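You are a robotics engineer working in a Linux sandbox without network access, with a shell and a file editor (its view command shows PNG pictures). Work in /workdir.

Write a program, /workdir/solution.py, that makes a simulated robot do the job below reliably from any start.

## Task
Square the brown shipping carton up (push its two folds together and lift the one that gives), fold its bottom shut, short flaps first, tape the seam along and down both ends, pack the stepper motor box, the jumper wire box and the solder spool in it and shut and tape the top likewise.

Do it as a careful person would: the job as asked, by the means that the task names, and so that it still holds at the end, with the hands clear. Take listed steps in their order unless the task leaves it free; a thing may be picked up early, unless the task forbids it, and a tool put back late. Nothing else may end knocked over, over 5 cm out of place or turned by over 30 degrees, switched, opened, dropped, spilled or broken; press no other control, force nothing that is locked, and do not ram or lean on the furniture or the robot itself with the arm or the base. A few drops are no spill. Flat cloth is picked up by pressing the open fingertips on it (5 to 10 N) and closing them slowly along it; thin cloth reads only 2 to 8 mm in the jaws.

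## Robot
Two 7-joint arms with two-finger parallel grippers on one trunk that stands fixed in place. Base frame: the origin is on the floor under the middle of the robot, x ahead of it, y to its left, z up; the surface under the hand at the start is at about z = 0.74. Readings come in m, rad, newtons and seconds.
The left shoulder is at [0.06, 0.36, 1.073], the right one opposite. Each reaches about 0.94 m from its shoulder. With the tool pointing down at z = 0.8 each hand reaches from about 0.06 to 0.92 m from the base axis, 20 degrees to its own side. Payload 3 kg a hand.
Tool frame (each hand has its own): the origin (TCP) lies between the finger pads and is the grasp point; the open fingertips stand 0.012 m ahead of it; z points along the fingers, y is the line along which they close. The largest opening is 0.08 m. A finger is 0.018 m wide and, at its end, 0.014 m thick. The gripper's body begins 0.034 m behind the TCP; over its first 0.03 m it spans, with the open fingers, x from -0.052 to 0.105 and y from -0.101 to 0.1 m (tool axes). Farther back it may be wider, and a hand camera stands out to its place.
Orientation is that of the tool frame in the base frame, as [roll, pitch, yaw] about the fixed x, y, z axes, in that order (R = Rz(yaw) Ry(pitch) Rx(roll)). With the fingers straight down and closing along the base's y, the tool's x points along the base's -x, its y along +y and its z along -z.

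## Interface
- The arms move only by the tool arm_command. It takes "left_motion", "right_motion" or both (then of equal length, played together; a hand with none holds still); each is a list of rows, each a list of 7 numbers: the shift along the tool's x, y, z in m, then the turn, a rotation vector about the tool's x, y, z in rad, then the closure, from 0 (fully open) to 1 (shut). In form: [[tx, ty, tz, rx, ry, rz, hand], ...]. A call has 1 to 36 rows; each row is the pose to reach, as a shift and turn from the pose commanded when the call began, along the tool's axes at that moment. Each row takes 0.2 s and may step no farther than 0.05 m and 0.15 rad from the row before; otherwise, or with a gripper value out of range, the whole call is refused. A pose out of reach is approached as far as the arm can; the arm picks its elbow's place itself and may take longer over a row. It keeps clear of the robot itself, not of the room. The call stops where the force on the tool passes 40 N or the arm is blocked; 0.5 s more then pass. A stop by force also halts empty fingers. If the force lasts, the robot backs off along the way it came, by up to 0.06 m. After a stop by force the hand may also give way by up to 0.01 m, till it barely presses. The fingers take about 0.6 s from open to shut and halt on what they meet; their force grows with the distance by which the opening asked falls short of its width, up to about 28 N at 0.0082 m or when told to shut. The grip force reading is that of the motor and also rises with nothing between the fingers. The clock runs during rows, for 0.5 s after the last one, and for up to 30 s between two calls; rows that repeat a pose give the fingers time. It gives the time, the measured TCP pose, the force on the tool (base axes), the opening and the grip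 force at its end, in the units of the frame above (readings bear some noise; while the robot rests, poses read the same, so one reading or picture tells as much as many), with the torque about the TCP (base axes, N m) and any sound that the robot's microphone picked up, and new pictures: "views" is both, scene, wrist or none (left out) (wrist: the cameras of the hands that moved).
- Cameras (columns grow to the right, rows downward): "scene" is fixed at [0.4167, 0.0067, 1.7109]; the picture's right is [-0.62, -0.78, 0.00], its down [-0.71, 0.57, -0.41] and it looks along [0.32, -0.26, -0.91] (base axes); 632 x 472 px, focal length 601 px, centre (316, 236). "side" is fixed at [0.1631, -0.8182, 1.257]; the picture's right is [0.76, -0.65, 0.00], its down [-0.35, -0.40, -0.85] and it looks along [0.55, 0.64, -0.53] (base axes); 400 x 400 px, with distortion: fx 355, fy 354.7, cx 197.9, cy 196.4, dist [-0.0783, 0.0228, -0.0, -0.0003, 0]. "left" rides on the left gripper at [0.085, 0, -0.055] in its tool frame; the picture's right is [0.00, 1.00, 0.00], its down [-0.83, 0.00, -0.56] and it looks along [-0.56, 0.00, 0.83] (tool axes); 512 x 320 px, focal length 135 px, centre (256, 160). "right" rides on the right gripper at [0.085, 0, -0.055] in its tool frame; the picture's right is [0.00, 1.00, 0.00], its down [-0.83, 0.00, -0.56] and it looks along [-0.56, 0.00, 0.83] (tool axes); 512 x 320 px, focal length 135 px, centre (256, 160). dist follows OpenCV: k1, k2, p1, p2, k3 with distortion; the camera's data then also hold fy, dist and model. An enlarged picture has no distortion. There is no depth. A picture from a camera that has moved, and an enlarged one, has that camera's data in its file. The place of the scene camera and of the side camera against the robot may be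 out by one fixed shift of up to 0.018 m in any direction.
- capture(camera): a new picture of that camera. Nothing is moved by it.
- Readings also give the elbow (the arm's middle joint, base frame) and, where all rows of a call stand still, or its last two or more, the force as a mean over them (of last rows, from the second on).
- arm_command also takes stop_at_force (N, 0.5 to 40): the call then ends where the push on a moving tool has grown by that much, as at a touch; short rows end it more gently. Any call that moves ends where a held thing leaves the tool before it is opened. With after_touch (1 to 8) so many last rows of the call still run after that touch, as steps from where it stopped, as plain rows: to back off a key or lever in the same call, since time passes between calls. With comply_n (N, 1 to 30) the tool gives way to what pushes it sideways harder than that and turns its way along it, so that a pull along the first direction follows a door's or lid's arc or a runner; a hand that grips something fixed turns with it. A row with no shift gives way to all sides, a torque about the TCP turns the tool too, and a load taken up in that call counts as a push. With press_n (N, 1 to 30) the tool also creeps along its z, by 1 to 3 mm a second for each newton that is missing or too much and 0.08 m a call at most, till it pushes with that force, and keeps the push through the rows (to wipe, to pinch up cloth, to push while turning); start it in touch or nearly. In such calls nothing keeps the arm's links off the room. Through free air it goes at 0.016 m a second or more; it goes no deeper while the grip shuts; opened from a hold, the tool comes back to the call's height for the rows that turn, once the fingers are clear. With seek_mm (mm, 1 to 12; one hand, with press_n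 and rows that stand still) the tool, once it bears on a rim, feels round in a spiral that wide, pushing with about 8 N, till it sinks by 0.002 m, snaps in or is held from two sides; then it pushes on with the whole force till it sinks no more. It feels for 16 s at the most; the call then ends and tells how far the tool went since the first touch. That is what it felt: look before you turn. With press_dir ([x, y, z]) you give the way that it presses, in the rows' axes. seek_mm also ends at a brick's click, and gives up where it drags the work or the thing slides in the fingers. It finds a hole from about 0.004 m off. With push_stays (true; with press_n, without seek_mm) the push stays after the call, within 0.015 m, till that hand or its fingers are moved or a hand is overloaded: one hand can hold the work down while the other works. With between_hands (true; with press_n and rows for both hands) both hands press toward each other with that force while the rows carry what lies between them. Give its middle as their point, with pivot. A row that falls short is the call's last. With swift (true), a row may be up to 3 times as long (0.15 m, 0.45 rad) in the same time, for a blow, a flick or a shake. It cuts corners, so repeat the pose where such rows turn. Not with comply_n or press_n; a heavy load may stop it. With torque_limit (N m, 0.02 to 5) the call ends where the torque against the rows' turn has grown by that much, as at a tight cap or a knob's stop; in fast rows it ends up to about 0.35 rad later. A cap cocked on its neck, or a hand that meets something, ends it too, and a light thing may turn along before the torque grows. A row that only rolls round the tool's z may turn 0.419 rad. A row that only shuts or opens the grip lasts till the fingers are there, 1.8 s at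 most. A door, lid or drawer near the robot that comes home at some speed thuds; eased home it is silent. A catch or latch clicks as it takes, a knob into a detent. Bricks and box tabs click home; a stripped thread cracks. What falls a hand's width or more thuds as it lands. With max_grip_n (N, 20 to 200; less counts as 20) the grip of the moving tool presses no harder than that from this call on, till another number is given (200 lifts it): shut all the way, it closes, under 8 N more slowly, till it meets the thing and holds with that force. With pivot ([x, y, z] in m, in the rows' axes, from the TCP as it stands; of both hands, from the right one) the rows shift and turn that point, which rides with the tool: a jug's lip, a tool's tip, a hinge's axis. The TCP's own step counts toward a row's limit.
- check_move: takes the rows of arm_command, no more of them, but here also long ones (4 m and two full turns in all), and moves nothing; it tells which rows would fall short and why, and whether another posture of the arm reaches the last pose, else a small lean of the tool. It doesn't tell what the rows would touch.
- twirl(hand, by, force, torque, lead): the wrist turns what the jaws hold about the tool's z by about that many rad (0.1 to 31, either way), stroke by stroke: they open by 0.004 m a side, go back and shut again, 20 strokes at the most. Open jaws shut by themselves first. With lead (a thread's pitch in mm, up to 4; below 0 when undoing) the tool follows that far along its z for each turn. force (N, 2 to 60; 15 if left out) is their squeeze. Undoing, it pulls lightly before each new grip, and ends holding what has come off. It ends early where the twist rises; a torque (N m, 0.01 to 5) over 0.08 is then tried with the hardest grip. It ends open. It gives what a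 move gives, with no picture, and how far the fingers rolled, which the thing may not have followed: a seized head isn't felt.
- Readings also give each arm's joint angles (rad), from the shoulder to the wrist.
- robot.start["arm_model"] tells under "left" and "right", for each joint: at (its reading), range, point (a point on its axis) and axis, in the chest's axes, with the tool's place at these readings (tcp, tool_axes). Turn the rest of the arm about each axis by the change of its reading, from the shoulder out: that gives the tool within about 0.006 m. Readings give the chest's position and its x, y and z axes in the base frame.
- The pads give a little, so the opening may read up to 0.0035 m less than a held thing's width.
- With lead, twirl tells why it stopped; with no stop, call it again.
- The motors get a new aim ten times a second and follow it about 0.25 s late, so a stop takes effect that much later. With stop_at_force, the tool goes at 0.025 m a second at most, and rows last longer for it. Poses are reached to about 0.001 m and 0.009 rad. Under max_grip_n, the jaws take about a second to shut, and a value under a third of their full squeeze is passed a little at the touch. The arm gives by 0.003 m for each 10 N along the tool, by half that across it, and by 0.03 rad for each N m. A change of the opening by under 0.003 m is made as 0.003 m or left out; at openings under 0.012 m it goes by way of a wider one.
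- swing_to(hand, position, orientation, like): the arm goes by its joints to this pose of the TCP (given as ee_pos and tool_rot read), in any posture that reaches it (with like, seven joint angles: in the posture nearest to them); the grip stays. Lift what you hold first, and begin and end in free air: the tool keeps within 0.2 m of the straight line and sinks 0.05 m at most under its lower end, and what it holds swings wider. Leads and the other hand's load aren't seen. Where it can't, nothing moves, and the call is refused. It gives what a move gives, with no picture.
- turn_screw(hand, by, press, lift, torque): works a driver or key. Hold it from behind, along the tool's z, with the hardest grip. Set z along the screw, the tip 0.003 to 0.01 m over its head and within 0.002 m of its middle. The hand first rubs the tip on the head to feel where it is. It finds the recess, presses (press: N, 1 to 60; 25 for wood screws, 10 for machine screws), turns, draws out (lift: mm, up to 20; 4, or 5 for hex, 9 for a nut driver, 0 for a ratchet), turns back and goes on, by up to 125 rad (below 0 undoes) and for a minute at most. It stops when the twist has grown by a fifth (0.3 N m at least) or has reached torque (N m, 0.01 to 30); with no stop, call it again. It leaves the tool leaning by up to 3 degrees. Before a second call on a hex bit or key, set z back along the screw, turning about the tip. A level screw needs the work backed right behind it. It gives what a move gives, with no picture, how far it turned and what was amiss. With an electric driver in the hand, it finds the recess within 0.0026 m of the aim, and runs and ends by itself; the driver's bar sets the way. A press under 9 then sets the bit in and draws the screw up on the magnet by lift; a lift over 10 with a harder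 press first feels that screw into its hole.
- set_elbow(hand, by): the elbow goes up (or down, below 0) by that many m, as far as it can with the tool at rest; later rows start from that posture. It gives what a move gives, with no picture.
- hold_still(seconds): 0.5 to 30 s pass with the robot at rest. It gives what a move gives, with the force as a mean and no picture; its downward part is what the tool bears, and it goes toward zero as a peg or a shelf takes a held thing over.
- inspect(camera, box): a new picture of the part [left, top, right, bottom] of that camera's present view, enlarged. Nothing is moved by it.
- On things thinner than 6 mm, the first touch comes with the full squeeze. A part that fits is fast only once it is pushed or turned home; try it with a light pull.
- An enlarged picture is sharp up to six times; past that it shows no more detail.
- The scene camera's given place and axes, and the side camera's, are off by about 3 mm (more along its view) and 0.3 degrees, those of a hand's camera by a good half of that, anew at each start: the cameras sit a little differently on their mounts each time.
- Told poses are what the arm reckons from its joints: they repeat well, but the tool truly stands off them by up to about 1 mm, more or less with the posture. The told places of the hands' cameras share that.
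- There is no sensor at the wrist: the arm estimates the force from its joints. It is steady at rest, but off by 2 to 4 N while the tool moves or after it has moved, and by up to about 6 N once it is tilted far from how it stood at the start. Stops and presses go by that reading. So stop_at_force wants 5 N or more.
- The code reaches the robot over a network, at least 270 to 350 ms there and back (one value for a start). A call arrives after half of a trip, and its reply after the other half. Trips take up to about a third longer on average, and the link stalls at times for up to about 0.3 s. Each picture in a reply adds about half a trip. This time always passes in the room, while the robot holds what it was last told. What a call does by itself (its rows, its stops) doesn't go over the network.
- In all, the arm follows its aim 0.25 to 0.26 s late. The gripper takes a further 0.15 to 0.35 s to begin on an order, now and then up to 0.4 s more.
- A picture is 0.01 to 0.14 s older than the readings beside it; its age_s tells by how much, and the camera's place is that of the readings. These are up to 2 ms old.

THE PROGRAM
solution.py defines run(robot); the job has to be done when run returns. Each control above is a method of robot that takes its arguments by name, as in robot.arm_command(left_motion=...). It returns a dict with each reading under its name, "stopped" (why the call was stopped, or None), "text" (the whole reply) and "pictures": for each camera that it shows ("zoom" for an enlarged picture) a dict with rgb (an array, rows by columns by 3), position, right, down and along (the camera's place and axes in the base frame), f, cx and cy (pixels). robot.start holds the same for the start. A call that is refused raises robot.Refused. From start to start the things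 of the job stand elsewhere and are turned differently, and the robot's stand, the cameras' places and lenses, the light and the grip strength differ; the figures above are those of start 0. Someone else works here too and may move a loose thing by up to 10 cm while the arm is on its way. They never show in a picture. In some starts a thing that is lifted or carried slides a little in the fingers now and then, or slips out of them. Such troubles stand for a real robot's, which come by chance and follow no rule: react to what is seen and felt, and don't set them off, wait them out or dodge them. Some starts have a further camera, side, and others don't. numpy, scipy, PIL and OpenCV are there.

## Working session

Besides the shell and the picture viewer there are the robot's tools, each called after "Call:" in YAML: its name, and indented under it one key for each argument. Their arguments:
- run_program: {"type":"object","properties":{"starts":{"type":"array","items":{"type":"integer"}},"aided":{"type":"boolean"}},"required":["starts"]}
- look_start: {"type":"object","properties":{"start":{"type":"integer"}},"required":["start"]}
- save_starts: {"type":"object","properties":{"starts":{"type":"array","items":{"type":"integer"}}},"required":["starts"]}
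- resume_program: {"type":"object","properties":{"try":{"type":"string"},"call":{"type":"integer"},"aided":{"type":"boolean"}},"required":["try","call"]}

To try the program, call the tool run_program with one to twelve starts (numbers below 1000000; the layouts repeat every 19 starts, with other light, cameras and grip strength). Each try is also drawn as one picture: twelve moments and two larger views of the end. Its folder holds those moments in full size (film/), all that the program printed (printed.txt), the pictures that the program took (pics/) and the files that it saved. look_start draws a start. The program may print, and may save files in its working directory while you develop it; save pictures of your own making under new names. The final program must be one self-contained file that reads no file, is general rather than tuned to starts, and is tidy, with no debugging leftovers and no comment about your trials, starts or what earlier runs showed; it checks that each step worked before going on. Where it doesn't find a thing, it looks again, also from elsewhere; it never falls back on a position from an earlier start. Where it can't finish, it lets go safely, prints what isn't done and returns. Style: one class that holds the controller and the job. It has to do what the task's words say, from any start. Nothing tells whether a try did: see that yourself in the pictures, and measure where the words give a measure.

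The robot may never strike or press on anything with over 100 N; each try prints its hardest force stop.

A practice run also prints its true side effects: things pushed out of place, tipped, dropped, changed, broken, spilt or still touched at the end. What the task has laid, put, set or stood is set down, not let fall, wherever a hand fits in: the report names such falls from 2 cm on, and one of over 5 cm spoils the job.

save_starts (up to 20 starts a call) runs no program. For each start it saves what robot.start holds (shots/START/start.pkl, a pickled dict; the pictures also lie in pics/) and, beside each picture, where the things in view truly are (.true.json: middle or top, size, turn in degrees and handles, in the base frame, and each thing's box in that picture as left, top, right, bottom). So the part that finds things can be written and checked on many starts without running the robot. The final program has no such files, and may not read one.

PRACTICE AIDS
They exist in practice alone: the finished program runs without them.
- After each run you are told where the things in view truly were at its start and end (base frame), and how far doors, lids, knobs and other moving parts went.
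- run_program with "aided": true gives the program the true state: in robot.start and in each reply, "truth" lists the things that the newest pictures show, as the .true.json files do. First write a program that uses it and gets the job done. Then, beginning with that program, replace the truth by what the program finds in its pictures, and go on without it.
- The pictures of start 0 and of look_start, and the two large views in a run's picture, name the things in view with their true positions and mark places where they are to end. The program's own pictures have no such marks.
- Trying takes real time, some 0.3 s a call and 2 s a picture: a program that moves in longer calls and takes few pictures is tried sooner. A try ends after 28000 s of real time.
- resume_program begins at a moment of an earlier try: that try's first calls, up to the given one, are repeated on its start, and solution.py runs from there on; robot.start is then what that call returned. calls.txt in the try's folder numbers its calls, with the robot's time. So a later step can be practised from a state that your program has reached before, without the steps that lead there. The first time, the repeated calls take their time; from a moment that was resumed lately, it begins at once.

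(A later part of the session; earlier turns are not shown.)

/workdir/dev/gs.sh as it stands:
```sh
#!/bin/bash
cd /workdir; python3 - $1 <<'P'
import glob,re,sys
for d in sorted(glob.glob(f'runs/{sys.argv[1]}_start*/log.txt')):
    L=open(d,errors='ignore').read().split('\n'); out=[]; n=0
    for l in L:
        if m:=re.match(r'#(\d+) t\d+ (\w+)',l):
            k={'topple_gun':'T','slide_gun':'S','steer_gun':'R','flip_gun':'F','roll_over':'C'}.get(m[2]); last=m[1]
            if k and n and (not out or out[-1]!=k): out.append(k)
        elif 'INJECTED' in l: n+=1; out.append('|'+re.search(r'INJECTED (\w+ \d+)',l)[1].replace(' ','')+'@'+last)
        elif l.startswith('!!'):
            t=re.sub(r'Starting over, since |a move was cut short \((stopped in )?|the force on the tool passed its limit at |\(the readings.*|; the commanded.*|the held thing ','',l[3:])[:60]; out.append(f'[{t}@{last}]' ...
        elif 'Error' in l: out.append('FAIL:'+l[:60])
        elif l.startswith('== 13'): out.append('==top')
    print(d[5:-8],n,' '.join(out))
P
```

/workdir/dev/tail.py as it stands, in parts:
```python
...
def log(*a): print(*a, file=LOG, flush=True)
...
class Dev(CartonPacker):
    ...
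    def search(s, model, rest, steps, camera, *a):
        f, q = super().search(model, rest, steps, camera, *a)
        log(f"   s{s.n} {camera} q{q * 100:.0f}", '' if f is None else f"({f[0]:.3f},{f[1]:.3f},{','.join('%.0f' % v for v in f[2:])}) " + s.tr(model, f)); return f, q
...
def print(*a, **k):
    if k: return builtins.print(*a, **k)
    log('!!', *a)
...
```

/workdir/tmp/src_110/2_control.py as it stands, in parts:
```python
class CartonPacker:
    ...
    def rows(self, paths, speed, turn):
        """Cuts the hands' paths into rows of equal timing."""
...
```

```bash
cd /workdir; cat src/6_job.py src/7_run.txt; dev/gs.sh 118
```

```text
    # ------------------------------------------------------------------ the job
    # Each stage first looks. It tells True if it sees its work done, and otherwise works on it.

    def lay_ready(self):
        """Moves the things out of the way, and then the flat carton into place."""
        centre, angle = self.flat = self.find_flat(self.flat)
        self.align_scene_camera(centre, angle)
        path = flat_path(centre, angle)
        self.flat_lane = [(*pose, (FLAT_LENGTH, FLAT_WIDTH, 0.013)) for pose in path + flat_path(*path[-1])]
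        self.find_items(STACK, ['scene', 'left'])
        self.go_home()
        self.expect(FLAT, centre, angle)
        if self.in_the_way():
            self.make_way(self.in_the_way, self.flat_lane[:1], aside=True)
        elif abs(angle - 90) < 6 and np.linalg.norm(centre - FLAT_PLACE) < 0.012:
            return True
        elif np.linalg.norm((centre - SHOULDER)[:2]) > 0.77:
            self.drag_flat(centre, TURNING_PLACE)
            self.flat = TURNING_PLACE, angle
        else:
            self.turn_flat(centre, angle)
            self.flat = path[-1]

    def square_carton(self):
        offset = X * (FLAT_LENGTH - LENGTH) / 2
        if self.lying is not None:
            middle, angle, wall = self.find_lying()
            if wall > 68:
                return True
            if wall > 12:
                return self.square_up(middle - rot(Z, angle) @ offset, angle, int(wall))
        if self.lay_ready():
            centre, angle = self.flat
            self.lying = (*(centre + rot(Z, angle) @ (offset + X * 0.015))[:2], angle, 80)
            self.square_up(centre, angle)

    def turn_bottom_up(self):
        if self.carton:
            with suppress(LookupError):
                return bool(self.find_standing(RIM_BOTTOM_UP, (0, 0)))
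        middle, angle, wall = self.find_lying()
        self.carton = None
        middle = middle - rot(Z, angle) @ X * WIDTH * cos(wall) / 2 + Z * 0.0785
        self.roll_over(middle, angle - 90, 0.113, Z * 0.042, STATION + Z * 0.126, 0, 0.165, 0)
        self.carton = STATION, 90

    def line_up(self, goal, rim, *flaps):
        """Brings the open carton into place. Until its bottom is taped, it has to be held square too."""
        centre, yaw, skew, _, _ = self.find_standing(rim, *flaps)
        if abs(yaw - STATION_YAW) < 6 and np.linalg.norm(centre - goal) < 0.02 and (abs(skew) < 6 or self.taped):
            return True
        self.swivel(centre, yaw, rim, goal)

    def open_wide(self):
        if self.line_up(STATION, RIM_UPRIGHT, (0, 0), (0, SPREAD)):
            return self.found[-1] < -35 or self.spread_long_flaps(*self.carton, RIM_UPRIGHT)

    def shut_short_flaps(self, rim, long):
        centre, yaw, _, short, _ = self.find_standing(rim, (0, long), (88, long))
        if short > 55:
            return True
        self.fold_short_flaps(centre, yaw, rim)

    def shut_long_flaps(self, rim, long):
        centre, yaw, _, _, long = self.find_standing(rim, (88, long), (88, 42))
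        if long > 25:
            return True
        self.fold_long_flaps(centre, yaw, rim, int(long) - 6)

    def find_folded(self, rim):
        return self.find_standing(rim, (88, 40), (88, 88))

    def lay_gun_ready(self, rim):
        """A gun that has fallen is drawn into the open, laid on its plate and turned so that it can be gripped."""
        centre, turned, *_ = self.find_folded(rim)
        carton = [(centre, turned, (LENGTH + 0.01, WIDTH + 0.01, rim - TABLE + 0.02))]
        place, yaw, turn, pitch = self.find_gun(['scene', 'right'], self.sought(*self.found)[0][1])
        if not turn and place[1] < -0.34 and abs(yaw - GUN_YAW) < 45:
            return True
        if turn % 180:
            if pitch < -35 or hand_clearance(place + Z * 0.108, down(30 + wrap(yaw - 30, 180)), carton) > -0.01:
                return self.topple_gun(place, yaw, turn, pitch)
        elif np.linalg.norm(place - CLEARING) < 0.05:
            return self.flip_gun(place, yaw) if turn else self.steer_gun(place, yaw)
        else:
            goal = CLEARING if place[1] < -0.28 else np.minimum(place, BACKDROP_X - 0.03) - Y * 0.16
            if pose := best_press(place + Z * 0.052, goal - place, carton):
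                return self.slide_gun(place, goal, *pose)
        if np.linalg.norm(centre - TAPING_PLACE) > 0.07:
            raise RuntimeError('the tape gun is out of reach')
        self.go_home()
        self.shift_carton(rim, self.find_folded(rim)[0] + unit(centre - place) * 0.05)

    def tape_seam(self, rim):
        if not self.lay_gun_ready(rim):
            return False
        if self.taped == rim:
            shift, turn = (np.linalg.norm(now - first) for now, first in zip(self.gun, self.gun_home))
            if shift > 0.025 or turn > 15:
                self.take_gun()
                return self.put_gun_back()
        self.go_home()
        centre, yaw, _, _, long = self.find_folded(rim)
        if long > 75 and self.taped == rim:
            return True
        if not ready_for_tape(centre, yaw, rim):
            return self.shift_carton(rim, TAPING_PLACE)
        self.hold_flaps_shut(centre, yaw, rim)
        self.take_gun()
        self.run_tape(centre, yaw, rim)
        self.put_gun_back()
        self.move(left=self.shifted('left', Z * 0.1))

    def turn_upright(self):
        centre, yaw, *_ = self.find_standing(RIM_BOTTOM_UP, (90, 90))
        self.roll_over(centre + Z * 0.126, yaw, 0.078, 0 * Z, STATION + Z * 0.113, STATION_YAW, 0.182, 15)
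        self.expect(ON_END, STATION, STATION_YAW)
        self.roll_over(STATION + Z * 0.113, STATION_YAW, 0.078, Z * 0.01 - X * 0.03, STATION + Z * 0.052, STATION_YAW, 0.14, 15)
        self.carton = STATION, STATION_YAW
        self.go_home()
        return bool(self.find_standing(RIM_UPRIGHT, (0, 0)))

    def pack(self, name):
        if not self.open_wide():
            return False
        if self.brought != name:
            self.find_items(self.items, ['scene', 'left'], self.sought(*self.found)[0][1])
            self.go_home()
            along, across, _ = abs((self.items[name][0] - STATION) @ rot(Z, STATION_YAW))
            if along < 0.13 and across < 0.165:
                return self.uncover(name)
            grasp = self.packing_grasp(name)
            if not grasp:
                return self.make_way(lambda: [] if self.packing_grasp(name) else [name], OPEN_CARTON, aside=False)
            self.take_item(name, *grasp)
            self.brought = name
            self.lower_into(name)
        inside = self.find_inside(name)
        if not inside:
            self.brought = None
            return False
        along, across, _ = (inside[0] - self.slot(name)) @ rot(Z, self.carton[1])
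        if name == JUMPER or abs(across) < 0.009 or abs(along) > 0.014:
            del self.items[name]
            return True
        self.items[name] = inside
        self.take_item(name, self.carton[1] - 90, np.interp(STACK[name][0] + across, *zip(STACK[STEPPER][::2], STACK[SPOOL][::2])))
        self.lower_into(name)

    def stages(self):
        closing = {rim: [(f"fold the {end}'s short flaps", partial(self.shut_short_flaps, rim, long)),
                         (f"fold the {end}'s long flaps", partial(self.shut_long_flaps, rim, long)),
                         (f'tape the {end}', partial(self.tape_seam, rim))]
                   for rim, long, end in ((RIM_BOTTOM_UP, 0, 'bottom'), (RIM_UPRIGHT, SPREAD, 'top'))}
        return [('square the carton up', self.square_carton),
                ('turn it bottom up', self.turn_bottom_up),
                ('line it up', partial(self.line_up, TAPING_PLACE, RIM_BOTTOM_UP, (0, 0))),
                *closing[RIM_BOTTOM_UP],
                ('turn it upright', self.turn_upright),
                ("open the top's long flaps", self.open_wide),
                *((f'pack the {name}', partial(self.pack, name)) for name in STACK),
                *closing[RIM_UPRIGHT]]

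    def back_off(self):
        """Sets down what the hands hold and takes them clear."""
        for hand, put_back in (('right', self.put_gun_back), ('left', self.put_item_back)) * 2:
            if self.holds(hand):
                with suppress(RuntimeError):
                    put_back()
        for hand in filter(self.holds, SIDES):
            self.move_hand(hand, (np.r_[self.aim[hand][0][:2], TABLE + TIP],), stop_at_force=8, may_stop=True)
        self.loaded.clear()
        self.move(**{hand: [(None, None, 0)] * 3 + [self.shifted(hand, Z * 0.1 * (self.aim[hand][0][2] < 1.03))] for hand in SIDES},
                  may_stop=True)
        self.go_home()

    def see_through(self, stage):
        troubles = 0
        for _ in range(40):
            try:
                self.go_home()
                if stage():
                    return
            except (RuntimeError, self.robot.Refused) as trouble:
                print(f'Starting over, since {trouble}.')
                troubles += 4 if 'force' in str(trouble) or 'blocked' in str(trouble) else 1
                if troubles > 12:
                    break
                self.back_off()
        raise RuntimeError('it failed again and again')

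    def do_job(self):
        stages = self.stages()
        try:
            self.go_home()
            self.learn_cameras()
            while stages:
                self.see_through(stages[0][1])
                del stages[0]
            self.go_home()
        except Exception as trouble:
            with suppress(RuntimeError, self.robot.Refused):
                self.back_off()
            print(f'Stopped, since {trouble}. Not done:', '; '.join(name for name, _ in stages) or 'taking the hands home')


def run(robot):
    CartonPacker(robot).do_job()
118_start1 10 |car11@257 T |car14@307 S F R |car14@386 S |put15@489 T R |put8@559 T R |put17@629 [the thing has been moved.@646] T R C |car11@851 S R |car20@912 S F |car22@976 T R ==top |put4@1092 FAIL:    raise LookupError(f'the {what} is not to be seen') FAIL:LookupError: the tape gun is not to be seen
118_start11 5 |car26@259 S F |car25@324 S R |car11@397 S F R |put7@543 T R |put5@614 FAIL:    raise LookupError(f'the {what} is not to be seen') FAIL:LookupError: the tape gun is not to be seen
118_start12 6 [row 5 (right hand): left the tool@238] |car19@263 T R |car11@328 S [row 13 (right hand): 40 N @356] S F R |car24@430 [a pose is out of reach).@442] S R [row 12 (right hand): left the tool@538] S F [row 26 (right hand): left the tool@620] T S F |put5@714 S [row 13 (right hand): 40 N @753] S F |put13@817 T [the thing has been moved.@829] S R |put7@889 T FAIL:    raise RuntimeError('it failed again and again') FAIL:RuntimeError: it failed again and again T
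118_start14 8 |car11@240 |car15@276 S F |car10@340 S [row 17 (right hand): 40 N @368] S [row 16 (right hand): 40 N @380] S F R |put13@504 T R |put15@574 T R |put10@644 S R C |car18@862 T R |car23@927 T R FAIL:IndexError: list index out of range
118_start15 6 [the jumper wire box has been moved.@29] |car19@255 T R |car13@320 S F R |car13@399 S F R |put10@545 T R |put16@615 T R |put5@685 FAIL:    raise LookupError(f'the {what} is not to be seen') FAIL:LookupError: the tape gun is not to be seen
118_start4 6 |car22@285 T R |car8@350 |car22@381 S R |put10@510 S R |put9@588 T S R |put3@670 FAIL:    raise LookupError(f'the {what} is not to be seen') FAIL:LookupError: the tape gun is not to be seen
118_start8 12 |car21@285 |car18@316 T R |car18@383 T R |put1@504 T S R [row 4 (right hand): left the tool@615] |put10@645 T R [row 5 (right hand): left the tool@711] |put13@741 T [the thing has been moved.@753] S R C |car23@953 T R |car7@1018 |car13@1049 F R ==top |put20@1168 T R |put13@1240 S R |put7@1318 FAIL:    raise LookupError(f'the {what} is not to be seen') FAIL:LookupError: the tape gun is not to be seen
118_start9 5 [the solder spool has been moved.@65] |car18@253 T R |car24@318 S R |car11@390 S F R |put8@536 S F |put3@616 FAIL:    raise LookupError(f'the {what} is not to be seen') FAIL:LookupError: the tape gun is not to be seen
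```

```bash
cd /workdir; cat dev/tail.py | head -80; python3 - <<'P'
import glob,re,collections
C=collections.Counter(); rows=[]
for d in sorted(glob.glob('runs/*/log.txt')):
    L=open(d,errors='ignore').read().split('\n'); last=None
    for l in L:
        if l.startswith('#'): last=l
        if l.startswith('!!') and 'left the tool' in l and 'INJECTED' not in l:
            m=re.search(r'row (\d+) \((\w+)',l)
            rows.append((d[5:-8],last[:70] if last else None,m.groups() if m else None))
for r in rows[-70:]: print(r)
P
```

```text
# ======================= development harness =======================
import sys, re, pickle, traceback
np.set_printoptions(precision=4, suppress=True, linewidth=200)
LOG = open('log.txt', 'w')
def log(*a): print(*a, file=LOG, flush=True)
A = np.array; CAP = 760
class Dev(CartonPacker):
    def __init__(s, robot):
        s.T = {}; s.stage_no = 0; s.n = RESUME.get('n', 0); s.states = {}; s.pend = None
        super().__init__(robot)
        s.__dict__.update(pickle.loads(RESUME['state']) if RESUME else {})
        if RESUME and 'gun_home' not in pickle.loads(RESUME['state']): s.gun = None
        s.note(robot.start)
        for c in s.cameras.values(): c.setdefault('shift', np.zeros(3))
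    def note(s, o):
        for t in o.get('truth', []) or []: s.T[t['name'].replace('brown shipping carton', 'c')] = dict(t, n=s.n)
    def save(s):
        s.states[s.n] = pickle.dumps({k: v for k, v in s.__dict__.items() if k not in ('robot', 'reading', 'T', 'n', 'states', 'pend', 'views', 'sought', 'vlog') and not callable(v)})
        if s.pend:
            tag, hs, o = s.pend; s.pend = None
            extra = [re.sub(r'out of reach, approached as far as the arm can: row \d+', 'out of reach', l)[:140] for l in o['text'].split('\n') if l and not l.startswith(('time_s', 'left_', 'right_', 'chest', 'left joints', 'right joints', 'stops so far'))]
            out = f"#{s.n} t{o['time_s']:.0f} {tag}"
            for h in hs:
                e = np.round((s.pose(h)[0] - s.aim[h][0]) * 1000).astype(int); q = A(o[h + '_joint angles'])
                lo, hi = A(s.robot.start.get('arm_model', LIM)[h]['range']).T if False else LIM
                m = np.minimum(q - lo, hi - q)
                out += f" |{h[0]} e{e.tolist()} F{np.round(o[h + '_force']).astype(int).tolist()}" + (f" gap{o[h + '_finger_gap'] * 1000:.1f}" if o[h + '_grasp_force'] > 5 else '') + (f" LIM q{np.round(q, 2).tolist()}" if m.min() < .15 else '')
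            log(out.replace(', ', ','), *extra)
    def call(s, control, **k):
        s.save(); s.n += 1
        if s.n == RESUME.get("n", 0) + CAP: raise SystemError('call cap')
        try: o = super().call(control, **k)
        except Exception as e:
            log('#', s.n, 'REFUSED', control, str(e)[:300]); raise
        if o.get('pictures'): s.note(o); Dev.lastpic = list(o['pictures'].values())[0]['rgb']
        if control in ('arm_command', 'swing_to'):
            tag = [f.name for f in traceback.extract_stack() if f.name not in ('call', 'real', 'move', 'move_both', 'move_hand', 'carry', 'swing', 'grip', '<listcomp>', '<lambda>')][-1]
            s.pend = (tag[:12], [h for h in SIDES if h + '_motion' in k or k.get('hand') == h], o)
        return o
    def finish(s):
        s.save(); pickle.dump(s.states, open('states.pkl', 'wb'))
    def peek(s, *cams, tag=''):
        n0 = s.n + 1
        for c in cams or ('scene',): s.call('capture', camera=c)
        new = {k: t for k, t in s.T.items() if t['n'] >= n0}
        log('   PEEK', s.n, tag, ' '.join(''.join(w[0] for w in k.split()[1:]) + ':%.0f' % t['now'] for k, t in sorted(new.items()) if 'now' in t),
            *[f"{k[:8]}:{t.get('centre', t.get('top'))} y{t.get('yaw')}" + (f" t{t['tilt']}" if t.get('tilt') else '') for k, t in new.items() if k == 'c inside' or ('I' in tag and k in SIZES) or ('G' in tag and 'tape' in k)])
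        return new
    def true_flat(s):
        new = s.peek('scene')
        if 'c back wall' not in new: new.update(s.peek('right', 'left'))
        a = A(new['c back wall']['pivot']); u = unit(np.cross(A(new['c back wall']['axis']) * [1, 1, 0], Z)); a[2] = TABLE
        log('   flat', a + .185 * u, np.degrees(np.arctan2(u[1], u[0])))
        return a + 0.185 * u, np.degrees(np.arctan2(u[1], u[0]))
    def true_box(s, near, tag=''):
        t = s.peek('scene', tag=tag)['c inside']
        return A([*t['top'][:2], TABLE]), near + wrap(t['yaw'] - near, 180)
    def true_side(s):
        new = s.peek('scene'); t = new['c inside']; a = wrap(t['yaw'] + 90, 180)
        c = A([*t['top'][:2], TABLE]) + rot(Z, a) @ A([.045, -.0765 * cos(180 - s.T['c back wall']['now']), 0])
        log('   side', c, a); return c, a
    def zoom(s, cam, p, size):
        if cam in SIDES or not hasattr(s, 'cam_' + cam):
            c = s.call('capture', camera=cam)['pictures'][cam]; setattr(s, 'cam_' + cam, dict(c, rgb=np.zeros(c['rgb'].shape[:2] + (0,))))
        c = getattr(s, 'cam_' + cam)
        d = A(p) - c['position']; z = d @ c['along']; u = c['cx'] + c['f'] * (d @ c['right']) / z; v = c['cy'] + c['f'] * (d @ c['down']) / z; r = c['f'] * size / z / 2
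        H, W = c['rgb'].shape[:2]
        return s.call('inspect', camera=cam, box=[int(max(0, u - r)), int(max(0, v - r)), int(min(W, u + r)), int(min(H, v + r))])
    def tr(s, model, found):
        """truth against a fit"""
        T = {k: t for k, t in s.T.items() if t['n'] >= s.n - 2}; fn = getattr(model, 'func', model).__name__
        try:
            if fn == 'resting_gun':
                w = T['red tape gun']; name = GUN; per = 360; d = A(w['centre']) - w['handles'][0]; yaw = w['yaw']
                if found[3] == 180: yaw = np.degrees(np.arctan2(d[1], d[0])) + 10.9
                t = (*(w['handles'][0] + rot(Z, yaw) @ rot(Y, -found[4]) @ rot(X, found[3]) @ A([.125, .029, 0]))[:2], yaw); extra = f" tilt{w['tilt']} dz{d[2] * 1e3:.0f}" if w['tilt'] or found[3] else ''
            elif fn == 'placed':
                name = [k for k, v in [*LOOKS.items(), *HUES.items()] if v is model.args[0]][0]
('080_start40', '#64 t94 take_item |l e[0,0,0] F[1,1,-1] gap52.4', ('4', 'left'))
('080_start41', '#42 t58 take_item |l e[0,0,0] F[1,-2,-1] gap47.0', ('8', 'left'))
('080_start43', '#48 t70 take_item |l e[0,0,0] F[-1,2,-2] gap53.2', ('8', 'left'))
('080_start44', '#114 t188 take_item |l e[-1,0,-1] F[2,0,-1] gap49.5', ('6', 'left'))
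('080_start52', '#232 t390 put_gun_back |r e[0,1,0] F[-1,0,-6] gap22.1', ('5', 'right'))
('080_start52', '#427 t715 take_gun |r e[0,0,0] F[0,-1,-5] gap22.1', ('9', 'right'))
('080_start52', '#463 t775 run_tape |r e[0,0,0] F[-1,0,-4] gap22.1', ('8', 'right'))
('081_start45', '#209 t356 seize |r e[0,0,1] F[-1,-2,-1] gap22.1', ('5', 'right'))
('081_start51', '#72 t109 take_item |l e[0,1,0] F[1,-1,-2] gap55.6', ('13', 'left'))
('081_start51', '#244 t426 roll |r e[0,-1,0] F[-3,-1,-3] gap22.0 heard: snap', ('13', 'right'))
('081_start51', '#302 t529 flip_gun |r e[0,0,1] F[-1,1,0] gap22.4', ('7', 'right'))
('081_start51', '#326 t582 take_gun |r e[0,0,-1] F[-2,1,-4] gap22.0', ('3', 'right'))
('081_start54', '#48 t83 take_item |l e[0,0,0] F[2,0,-3] gap47.0', ('18', 'left'))
('081_start55', '#233 t397 roll |r e[-1,-1,-1] F[-4,-4,-8] gap22.1 heard: snap', ('36', 'right'))
('081_start55', '#249 t430 flip_gun |r e[0,0,0] F[0,-2,0] gap22.1', ('15', 'right'))
('081_start55', '#457 t798 take_gun |r e[-1,1,-1] F[0,-2,-5] gap22.1', ('6', 'right'))
('081_start55', '#509 t904 run_tape |r e[1,1,0] F[-3,-2,-6] gap22.1', ('10', 'right'))
('081_start55', '#572 t1051 roll |r e[-1,-1,0] F[-6,-5,-8] gap22.1 heard: snap', ('33', 'right'))
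('081_start56', '#66 t95 take_item |l e[0,1,0] F[-2,0,-3] gap49.6', ('5', 'left'))
('084_start32', '#415 t721 take_gun |r e[0,0,1] F[-2,0,-5] gap22.0', ('27', 'right'))
('084_start32', '#465 t824 take_gun |r e[-1,0,-1] F[-2,0,-4] gap22.0', ('25', 'right'))
('084_start32', '#510 t923 seize |r e[0,0,0] F[-4,-1,6] gap22.0', ('5', 'right'))
('084_start33', '#327 t540 take_item |l e[0,0,0] F[-2,-1,-2] gap52.3', ('10', 'left'))
('084_start42', '#64 t89 take_item |l e[0,-1,0] F[0,1,-1] gap54.1', ('7', 'left'))
('084_start42', '#250 t395 seize |r e[0,0,0] F[-1,-1,-1] gap22.1', ('5', 'right'))
('084_start42', '#460 t769 seize |r e[-1,0,-1] F[0,-2,-2] gap22.1', ('5', 'right'))
('084_start42', '#481 t804 take_gun |r e[0,0,0] F[0,-1,-6] gap22.1', ('7', 'right'))
('084_start42', '#547 t954 roll |r e[-1,0,0] F[-6,-2,-7] gap22.4 heard: snap', ('33', 'right'))
('084_start42', '#560 t990 flip_gun |r e[0,0,0] F[2,-1,-6] gap22.1', ('27', 'right'))
('084_start48', '#363 t609 seize |l e[0,0,0] F[2,0,0] gap53.0', ('2', 'left'))
('084_start49', '#217 t349 seize |r e[0,0,0] F[0,4,3] gap22.1', ('5', 'right'))
('084_start49', '#347 t583 take_item |l e[0,0,0] F[2,1,-2] gap54.0', ('4', 'left'))
('084_start49', '#378 t631 take_item |l e[0,1,-1] F[3,0,-3] gap53.8', ('13', 'left'))
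('084_start51', '#285 t498 take_item |l e[-1,0,0] F[-2,-1,-1] gap47.2', ('4', 'left'))
('084_start51', '#335 t585 take_item |l e[-1,0,1] F[2,0,0] gap53.2', ('5', 'left'))
('084_start54', '#230 t393 take_gun |r e[-1,0,0] F[0,0,-3] gap22.0', ('17', 'right'))
('084_start54', '#419 t755 take_item |l e[0,0,1] F[3,0,-3] gap49.3', ('5', 'left'))
('084_start56', '#317 t537 take_item |l e[0,-1,0] F[-1,-2,-2] gap47.2', ('3', 'left'))
('087_start33', '#388 t659 take_item |l e[-1,0,1] F[0,1,1]', ('1', 'left'))
('089_start33', '#454 t717 take_gun |r e[0,0,0] F[-2,1,-4] gap21.8', ('29', 'right'))
('089_start34', '#433 t709 take_gun |r e[0,1,0] F[0,0,-4] gap21.9', ('6', 'right'))
('098_start77', '#33 t50 take_item |l e[0,0,-1] F[0,-3,0] gap46.9', ('4', 'left'))
('098_start77', '#499 t894 roll |r e[-1,0,0] F[-4,-4,-3] gap23.0 heard: snap', ('14', 'right'))
('098_start82', '#361 t604 take_item |l e[-1,0,0] F[-1,0,-3] gap49.3', ('4', 'left'))
('104_start110', '#366 t607 take_item |l e[0,0,-1] F[-1,0,1] gap49.5', ('4', 'left'))
('104_start113', '#235 t378 seize |r e[0,0,0] F[-2,0,4] gap22.1', ('5', 'right'))
('104_start113', '#273 t463 roll |r e[-1,0,0] F[-2,-1,-5] gap22.9 heard: snap', ('12', 'right'))
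('104_start113', '#312 t549 take_gun |r e[-2,0,0] F[0,-1,-6] gap22.1', ('10', 'right'))
('104_start113', '#495 t869 take_gun |r e[0,0,0] F[0,0,-4] gap22.1', ('10', 'right'))
('104_start113', '#520 t921 flip_gun |r e[0,0,0] F[2,0,1] gap22.2', ('29', 'right'))
('104_start92', '#250 t412 seize |r e[0,1,1] F[0,-1,2] gap22.0', ('5', 'right'))
('104_start92', '#381 t656 seize |l e[0,0,0] F[1,1,0] gap53.6', ('2', 'left'))
('104_start92', '#417 t719 seize |l e[0,0,0] F[-1,-1,1] gap49.3', ('2', 'left'))
('104_start99', '#538 t909 take_gun |r e[0,1,0] F[0,0,-3] gap21.8', ('10', 'right'))
('105_start110', '#33 t38 take_item |l e[0,0,0] F[0,0,2] gap47.1', ('11', 'left'))
('105_start99', '#456 t778 seize |r e[0,0,1] F[0,-3,1] gap21.8', ('5', 'right'))
('105_start99', '#493 t861 roll |r e[-2,-1,0] F[-3,-3,-4] gap22.2 heard: snap', ('29', 'right'))
('106_start115', '#454 t750 take_item |l e[0,0,0] F[0,0,0] gap53.7', ('4', 'left'))
('107_start33', '#470 t749 topple_gun |r e[0,0,0] F[0,0,1] gap55.4', ('11', 'right'))
('114_start0', '#438 t725 take_item |l e[0,-1,0] F[-1,1,-1] gap52.4', ('5', 'left'))
('114_start0', '#463 t761 take_item |l e[0,-1,0] F[0,2,-1] gap53.0', ('5', 'left'))
('114_start0', '#568 t935 seize |r e[0,0,0] F[2,0,3] gap22.1', ('5', 'right'))
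('114_start0', '#606 t1024 put_gun_back |r e[0,0,0] F[0,-1,-3] gap22.1', ('8', 'right'))
('114_start16', '#279 t457 take_gun |r e[-1,0,0] F[-1,0,-5] gap22.0', ('4', 'right'))
('114_start16', '#539 t948 take_item |l e[0,0,-1] F[1,-1,-4] gap49.7', ('7', 'left'))
('118_start12', '#238 t375 seize |r e[0,0,0] F[-2,1,-1] gap22.1', ('5', 'right'))
('118_start12', '#538 t950 roll |r e[-1,-1,0] F[-4,-2,0] gap22.1 heard: snap', ('12', 'right'))
('118_start12', '#620 t1098 take_gun |r e[0,0,0] F[-1,0,-4] gap22.1', ('26', 'right'))
('118_start8', '#615 t1067 take_gun |r e[0,0,0] F[-1,4,-5] gap22.0', ('4', 'right'))
('118_start8', '#711 t1247 seize |r e[0,0,1] F[-1,0,2] gap22.0', ('5', 'right'))
```

```bash
cd /workdir; grep -n "INJECTED put 7" runs/118_start12/log.txt; awk '/INJECTED put 7/{f=1} f' runs/118_start12/log.txt | head -48 | cut -c1-220; sed -n 80,140p dev/tail.py
```

```text
684:!! Starting over, since a move was cut short (INJECTED put 7: the held thing left the tool).
!! Starting over, since a move was cut short (INJECTED put 7: the held thing left the tool).
#892 t1641 back_off |l e[-1,-1,-6] F[-1,0,-4] |r e[1,0,0] F[1,-1,2]
#893 t1643 go_home |l e[-1,-1,-5] F[1,0,-3] |r e[0,0,0] F[0,-1,2]
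#894 t1646 go_home |l e[0,0,0] F[0,-2,-1]
#895 t1650 go_home |r e[0,0,0] F[-1,0,-1]
   m898 meas slr q94 (0.611,-0.048,25,3,94,86) d1 standing err(1,-0,-0.1) T bw:92 lbf:91 rbf:96
   m900 meas sr q0 (1.056,-1.125,-87,270,-25,0) d804 tape gun err(466,-876,41.1) tilt90 dz-81
#901 t1657 locate |r e[0,0,0] F[-1,0,-1]
   s902 scene q90 (0.612,-0.223,231,270,-47,0) tape gun err(-0,-3,-0.9) tilt90 dz-81
   s903 right q76 (0.720,-0.143,30,270,-25,0) tape gun err(130,106,157.9) tilt90 dz-81
   m905 meas sr q85 (0.613,-0.222,231,270,-47,0) d1 tape gun err(-0,-2,-0.9) tilt90 dz-81
#906 t1664 topple_gun |r e[0,0,1] F[-1,0,-1]
   m907 conf r q90 (0.610,-0.222,231,270,-48,0) d3 tape gun err(-3,-4,-0.6) tilt90 dz-81
#908 t1666 topple_gun |r e[0,0,0] F[-1,1,0]
#909 t1670 topple_gun |r e[0,0,1] F[-1,1,0] gap34.0
#910 t1678 topple_gun |r e[0,0,0] F[-2,0,0] gap34.0
#911 t1680 topple_gun |r e[0,-1,0] F[0,0,-1] gap34.0
#912 t1682 release |r e[1,0,0] F[0,0,-1]
#913 t1686 topple_gun |r e[0,0,0] F[-1,-1,-1]
#914 t1687 go_home |r e[-1,0,0] F[-1,1,0]
#915 t1689 go_home |r e[0,0,0] F[0,0,0]
   m918 meas slr q95 (0.611,-0.048,25,3,91,86) d0 standing err(1,-0,-0.2) T bw:92 lbf:91 rbf:96
   m920 meas sr q74 (0.457,-0.483,-171,90,6,0) d143 tape gun err(-11,-10,0.1) tilt0 dz0
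#921 t1696 topple_gun |r e[-1,-1,0] F[0,0,-1]
   m922 conf r q47 (0.521,-0.477,-167,90,-2,0) d67 tape gun err(57,-4,4.1) tilt0 dz0
#923 t1699 topple_gun |r e[0,0,-1] F[0,0,0]
#924 t1704 topple_gun |r e[0,0,0] F[-1,0,0]
#925 t1709 topple_gun |r e[0,1,1] F[-2,0,0]
#926 t1711 release |r e[0,0,1] F[-2,0,0]
#927 t1714 topple_gun |r e[0,0,-1] F[-1,0,-1]
#928 t1716 go_home |r e[0,0,-1] F[0,0,-1]
#929 t1717 go_home |r e[0,0,0] F[0,1,-1]
   m932 meas slr q95 (0.611,-0.048,25,3,90,87) d0 standing err(1,0,-0.2) T bw:92 lbf:91 rbf:96
   m934 meas sr q74 (0.458,-0.484,-171,90,6,0) d143 tape gun err(-11,-11,0.4) tilt0 dz0
#935 t1725 topple_gun |r e[0,0,0] F[-2,1,0]
   m936 conf r q49 (0.526,-0.475,-168,90,-1,0) d72 tape gun err(62,-1,3.3) tilt0 dz0
#937 t1729 topple_gun |r e[0,0,0] F[0,1,-1]
#938 t1734 topple_gun |r e[0,0,0] F[0,1,-1]
#939 t1739 topple_gun |r e[0,1,0] F[-1,-1,-1]
#940 t1742 release |r e[0,0,0] F[-1,-1,0]
#941 t1745 topple_gun |r e[1,0,0] F[0,0,0]
#942 t1747 go_home |r e[0,1,-1] F[-1,0,-1]
#943 t1748 go_home |r e[0,0,0] F[-1,1,0]
   m946 meas slr q95 (0.611,-0.048,25,3,87,86) d0 standing err(1,0,-0.4) T bw:92 lbf:91 rbf:96
   m948 meas sr q73 (0.457,-0.484,-171,90,6,0) d144 tape gun err(-12,-11,0.4) tilt0 dz0
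#949 t1756 topple_gun |r e[0,0,0] F[-2,1,-1]
   m950 conf r q52 (0.483,-0.480,-169,90,-0,0) d28 tape gun err(18,-6,1.5) tilt0 dz0
#951 t1759 topple_gun |r e[0,0,-1] F[0,1,0]
                name = [k for k, v in [*LOOKS.items(), *HUES.items()] if v is model.args[0]][0]
                if name == FLAT:
                    w = T['c back wall']; a = A(w['pivot']); u = unit(np.cross(A(w['axis']) * [1, 1, 0], Z)); t = (*(a + .185 * u)[:2], np.degrees(np.arctan2(u[1], u[0]))); per = 180
                elif name == ON_END: return name
                else: w = T[name]; t = (*w['centre'][:2], w['yaw'] - 90); per = 1 if name == SPOOL else 360
                extra = f" tilt{w['tilt']}" if w.get('tilt') else ''
            else:
                name = fn[:8]; per = 180; extra = ' T ' + ' '.join(''.join(w[0] for w in k.split()[1:]) + ':%.0f' % t['now'] for k, t in sorted(T.items()) if 'now' in t and (k == 'c back wall' or abs(t['now']) > 1.5 and 'flap' in k and abs(t['now'] - 90) > .7))
                ws = [t for k, t in T.items() if 'wall' in k]; b = T['c back wall']; c = T['c']
                t = (*((A(b['centre']) + c['centre']) / 2)[:2], c['yaw'])
            return f"{name[:8]} err({(found[0] - t[0]) * 1e3:.0f},{(found[1] - t[1]) * 1e3:.0f},{wrap(found[2] - t[2], per):.1f}){extra}"
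        except KeyError:
            if fn == 'resting_gun': return GUN
            if fn != 'placed' and 'c inside' in T:
                w = T['c inside']; return f"{name} err~({(found[0] - w['top'][0]) * 1e3:.0f},{(found[1] - w['top'][1]) * 1e3:.0f},{wrap(found[2] - w['yaw'], 180):.1f}){extra}"
            return name[:8] + (extra if fn != 'placed' else '')
    def measure(s, model, guess, steps, cameras, screens=()):
        f, q = super().measure(model, guess, steps, cameras, screens)
        who = traceback.extract_stack()[-2].name
        log(f"   m{s.n} {who[:4]} {''.join(c[0] for c in cameras)} q{q * 100:.0f} ({f[0]:.3f},{f[1]:.3f},{','.join('%.0f' % v for v in f[2:])}) d{np.hypot(*(f[:2] - np.atleast_2d(guess)[0][:2])) * 1e3:.0f}", s.tr(model, f))
        if os.environ.get('DRAW', '1'):
            ims = []
            for v in s.views:
                im = np.ascontiguousarray(v['rgb'][..., ::-1]); im[v['free'] == 0] //= 2
                for _, parts in model(*f): cv2.drawContours(im, cv2.findContours(silhouette(v, parts), cv2.RETR_LIST, cv2.CHAIN_APPROX_NONE)[0], -1, (0, 255, 255), 1)
                ims.append(cv2.resize(im, (400, 250)))
            if ims: cv2.imwrite(f'm{s.n:03d}.jpg', np.hstack(ims))
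        return f, q
    def search(s, model, rest, steps, camera, *a):
        f, q = super().search(model, rest, steps, camera, *a)
        log(f"   s{s.n} {camera} q{q * 100:.0f}", '' if f is None else f"({f[0]:.3f},{f[1]:.3f},{','.join('%.0f' % v for v in f[2:])}) " + s.tr(model, f)); return f, q
    def job(s, last=99):
        if not s.cameras: s.go_home(); s.learn_cameras()
        st = s.stages()
        for i in range(s.stage_no, min(last, len(st))):
            s.stage_no = i; s.save(); log(f'== {i} {st[i][0]} @{s.n} t{s.reading["time_s"]:.0f}'); s.see_through(st[i][1])
        s.stage_no = i + 1; s.go_home(); log('== DONE', s.n)
import os, builtins
def print(*a, **k):
    if k: return builtins.print(*a, **k)
    log('!!', *a)
LIM = A([[-2.86, -1.73, -2.86, 0.1, -2.86, -0.58, -3.65], [2.86, 1.73, 2.86, 3.04, 2.86, 3.12, 2.08]])
def run(robot):
    b = Dev(robot)
    try: main(b)
    except Exception:
        log(traceback.format_exc()[-500:]); b.peek('scene', 'left', 'right', tag='IG')
    finally: b.finish()
_cg = CartonPacker.carry_gun
def _cg2(s, path):
    try: _cg(s, path)
    finally:
        if s.reading.get('pictures', {}).get('right') is not None or True:
            p = getattr(s, 'lastpic', None)
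            if p is not None:
                g = p[..., 1]; r, c = g.shape; log('   gunsit', np.median(g[:r // 2, c * 2 // 5:c * 3 // 5]), round(g.mean() / 3))
Dev.carry_gun = _cg2
```

```bash
cd /workdir; cat src/3_vision.py
```

```text
    # ------------------------------------------------------------------ looking

    def learn_cameras(self):
        """Notes each camera's colour cast and how it sits on its hand."""
        for name in CAMERAS:
            picture = self.call('capture', camera=name)['pictures'][name]
            self.cameras[name] = {key: picture[key] for key in ('position', 'right', 'down', 'along', 'f', 'cx', 'cy')}
            self.cameras[name].update(shift=np.zeros(3), cast=colour_cast(picture), size=picture['rgb'].shape[1::-1],
                                      pose=self.pose(name) if name in SIDES else None)

    def camera(self, name):
        camera = self.cameras[name]
        if name not in SIDES:
            return dict(camera, position=camera['position'] + camera['shift'])
        (then, first), (now, axes) = camera['pose'], self.pose(name)
        turn = axes @ first.T
        return dict(camera, position=now + turn @ (camera['position'] - then),
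                    **{key: turn @ camera[key] for key in ('right', 'down', 'along')})

    def robot_parts(self, camera):
        """The parts of the robot that can hide things from this camera."""
        parts = []
        for hand, side in SIDES.items():
            (tcp, axes), half = self.pose(hand), self.gap(hand) / 2
            tool = [np.r_[block((-0.011, 0.011), (way * (half - 0.001), way * (half + 0.016)), [0.013]),
                          block((-0.014, 0.014), (way * (half - 0.001), way * (half + 0.03)), [-0.036])] for way in (1, -1)]
            tool.append(block((-0.05, 0.026), (-0.104, 0.104), (-0.1, -0.034)))
            if hand != camera:
                tool += [block((0.03, 0.108), (-0.045, 0.045), (-0.08, -0.03)),
                         block((-0.055, 0.055), (-0.055, 0.055), (-0.3, -0.1))]
                joints = tcp - axes[:, 2] * WRIST, self.reading[hand + '_elbow'], SHOULDER * [1, side, 1]
                bulks = [block(*[(-size, size)] * 3) + joint for size, joint in zip((0.07, 0.07, 0.065), joints)]
                bulks.append(block((-0.12, 0.12), (-0.12, 0.12), (-0.05, 0.05)) + joints[0] + unit(joints[1] - joints[0]) * 0.09)
                parts += [np.vstack([bulks[0], bulks[1], bulks[3]]), np.vstack(bulks[1:3])]
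            parts += [tcp + part @ axes.T for part in tool]
        eye = self.camera(camera)
        return [part for part in parts if ((part - eye['position']) @ eye['along']).max() > 0.03]

    def view(self, name, screens=(), around=None):
        """A new picture with its colour maps, blank where the robot or the screens hide things; enlarged round given points."""
        camera = self.camera(name)
        if around is None:
            picture, middle = self.call('capture', camera=name)['pictures'][name], STATION
        else:
            pixels, middle = np.clip(project(camera, around), 0, camera['size']), around.mean(axis=0)
            box = np.r_[pixels.min(axis=0), pixels.max(axis=0)].astype(int)
            if min(box[2:] - box[:2]) < 12:
                return None
            picture = self.call('inspect', camera=name, box=box.tolist())['pictures']['zoom']
        picture = dict(picture, position=picture['position'] + camera['shift'])
        scale = np.clip((middle - camera['position']) @ camera['along'], 0.08, None) / picture['f']
        free = 1 - silhouette(picture, [*self.robot_parts(name), *screens])
        maps = {colour: values * free for colour, values in colour_maps(picture, camera['cast'], scale).items()}
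        return dict(picture, scale=scale, free=free, **maps)

    def measure(self, model, guesses, steps, cameras, screens=()):
        """Fits a model that is near one of the guesses to enlarged pictures. Gives its parameters and their likeness."""
        guesses = np.atleast_2d(guesses)
        points = np.vstack([part for guess in guesses for _, parts in model(*guess) for part in parts])
        around = np.vstack([points + corner for corner in block((-0.04, 0.04), (-0.04, 0.04), [0])])
        views = self.views = [view for view in (self.view(name, screens, around) for name in cameras) if view]
        found = max((fit(views, model, guess, steps) for guess in guesses), key=lambda found: match(views, model(*found)))
        return found, likeness(views, model(*found))

    def search(self, model, rests, steps, camera, screens, within=BENCH):
        """Seeks a model all over a box's floor in one camera's picture. Gives its parameters and their likeness."""
        view = self.view(camera, screens)
        colour, parts = model(*STATION[:2], 0, *rests[0])[0]
        area = cv2.countNonZero(silhouette(view, parts))
        _, _, stats, centres = cv2.connectedComponentsWithStats(np.uint8(view[colour] > 0))
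        best = (None, 0)
        for centre, rest in product(centres[1:][(stats[1:, 4] > area / 8) & (stats[1:, 4] < area * 8)], rests):
            guesses = []
            for yaw in range(0, 360, 20):
                anchor = np.vstack(model(0, 0, yaw, *rest)[0][1]).mean(axis=0)
                guesses.append((*(back_project(view, centre + 0.5, anchor[2]) - anchor)[:2], yaw, *rest))
            guess = max(guesses, key=lambda guess: match([view], model(*guess)))
            if distance(np.r_[guess[:2], TABLE], within) < 0:
                found = fit([view], model, guess, steps)
                best = max(best, (found, likeness([view], model(*found))), key=lambda result: result[1])
        return best

    def locate(self, what, model, near, rests, steps, cameras, screens=()):
        """A model's parameters: x, y, yaw and the rest, for which there may be several guesses.

        They are measured near the given (place, yaw), else sought all over the table and from other places too.
        """
        def measured(*guesses):
            self.found, sure = self.measure(model, guesses, steps, cameras, screens)
            if what in STACK:                                   # the hand's camera is enough where the other one is dazzled
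                sure = max(sure, likeness(self.views[-1:], model(*self.found)) - 0.1)
            return sure > enough

        self.sought, self.screens, enough = model, screens, SURE.get(what, 0.8)
        if near and measured(*((*near[0][:2], near[1], *rest) for rest in rests)):
            return self.found
        hands, results = [name for name in cameras if name in SIDES], []
        for places in zip(*(LOOKOUTS[hand] for hand in hands)):
            self.go_home(*hands)
            self.move(**{hand: (np.array(place),) for hand, place in zip(hands, places)})
            results += [self.search(model, rests, steps, camera, screens) for camera in ('scene', *hands)]
            for rough, sure in sorted(results, key=lambda result: -result[1]):
                if sure > enough - 0.1 and measured(rough):
                    return self.found
        raise LookupError(f'the {what} is not to be seen')

    def find(self, name, cameras, near=None, screens=()):
        """The (place, yaw) of a thing that lies on the table."""
        x, y, yaw = self.locate(name, partial(placed, LOOKS[name]), near, [()], first_steps(name), cameras, screens)
        return np.array([x, y, TABLE]), yaw

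    def find_items(self, names, cameras, screens=()):
        """Looks for the things to pack. A pose that is known already is kept if the pictures bear it out."""
        for name in names:
            known = self.items.get(name)
            place, yaw = self.find(name, cameras, known, screens)
            if not known or np.linalg.norm(place - known[0]) > 0.007 or abs(yaw - known[1]) > 5:
                self.items[name] = place, yaw

    def find_gun(self, cameras, screens=()):
        """Measures the tape gun. Gives its place, its yaw, its turn about the handle and, standing on its roll, its pitch."""
        if self.locate(GUN, resting_gun, self.gun, GUN_RESTS, (0.006, 0.006, 8, 0, 0, 0), cameras, screens)[3] % 180:
            self.found = fit(self.views, resting_gun, self.found, (0.006, 0.006, 8, 0, 8, 0))
        x, y, yaw, turn, pitch, _ = self.found
        self.gun = np.array([x, y, TABLE]), GUN_YAW + wrap(yaw - GUN_YAW)
        return *self.gun, turn, pitch

    def find_flat(self, near=None):
        """The flat carton's centre and the way from its raised fold to the other, told by the slots between its flaps."""
        def slot(angle):
            points = block(np.arange(0.02, 0.05, 0.001), np.r_[-0.115:-0.06:0.005, 0.065:0.12:0.005], [0.008])
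            depth = 0
            for view in self.views:
                pixels = np.float32(project(view, centre + points @ rot(Z, -angle)) - 0.5).reshape(30, -1, 2)
                in_sight = cv2.remap(view['free'], pixels, None, cv2.INTER_NEAREST).all(axis=0)
                if in_sight.sum() > 4:
                    profile = np.median(cv2.remap(tints(view)[..., 2], pixels, None, cv2.INTER_LINEAR)[:, in_sight], axis=1)
                    depth += min(np.median(profile[:6]), np.median(profile[-6:])) - profile.min()
            return depth

        centre, yaw = self.find(FLAT, tuple(SIDES), near)
        return centre, 90 + wrap(max((yaw, yaw + 180), key=slot) - 90)

    def align_scene_camera(self, centre, angle):
        """Corrects the scene camera's place by the flat carton, as the hands' cameras have measured it."""
        found, sure = self.measure(partial(placed, LOOKS[FLAT]), (*centre[:2], angle), first_steps(FLAT), ['scene'])
        shift = self.cameras['scene']['shift'] + np.r_[centre[:2] - found[:2], 0]
        if sure > 0.65 and np.linalg.norm(shift) < 0.03:
            self.cameras['scene']['shift'] = shift

    def find_lying(self):
        """Measures the carton on its side. Gives the middle of that side, its angle and that of the short walls."""
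        x, y, angle, wall = self.lying = self.locate('carton', lying_carton, (self.lying, self.lying[2]), [self.lying[3:]],
                                                     (0.01, 0.01, 4, 10), CAMERAS)
        if abs(wrap(angle - 90)) > 90:
            angle, wall = angle + 180, 180 - wall
        return np.array([x, y, TABLE]), 90 + wrap(angle - 90), wall

    def find_standing(self, rim, *flaps):
        """Measures the standing carton, whose flaps should be at one of these (short, long) angles.

        Gives its centre, its yaw, its skew and the two angles.
        """
        x, y, yaw, *angles = self.locate('carton', partial(standing_carton, rim), self.carton, [(0, *angles) for angles in flaps],
                                         (0.008, 0.008, 4, 4, 15, 15), CAMERAS)
        self.carton = np.array([x, y, TABLE]), self.carton[1] + wrap(yaw - self.carton[1], 180)
        return *self.carton, *angles

    def expect(self, name, place, yaw):
        self.sought, self.found, self.screens = partial(placed, HUES.get(name, LOOKS[name])), np.r_[place[:2], yaw], ()

    def confirm(self, cameras=CAMERAS, tolerance=0.01):
        """Makes sure, just before touching it, that the thing found last is still there. Gives how far off it looks."""
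        steps = np.r_[0.006, 0.006, np.zeros(len(self.found) - 2)]
        found, _ = self.measure(self.sought, self.found, steps, cameras, self.screens)
        there, here = (max(likeness(self.views, [layer]) for layer in self.sought(*pose)) for pose in (self.found, found))
        offset = np.r_[found[:2] - self.found[:2], 0]
        if here < 0.5 or np.linalg.norm(offset) > tolerance and here > there + 0.03:
            raise RuntimeError('the thing has been moved')
        return offset
```

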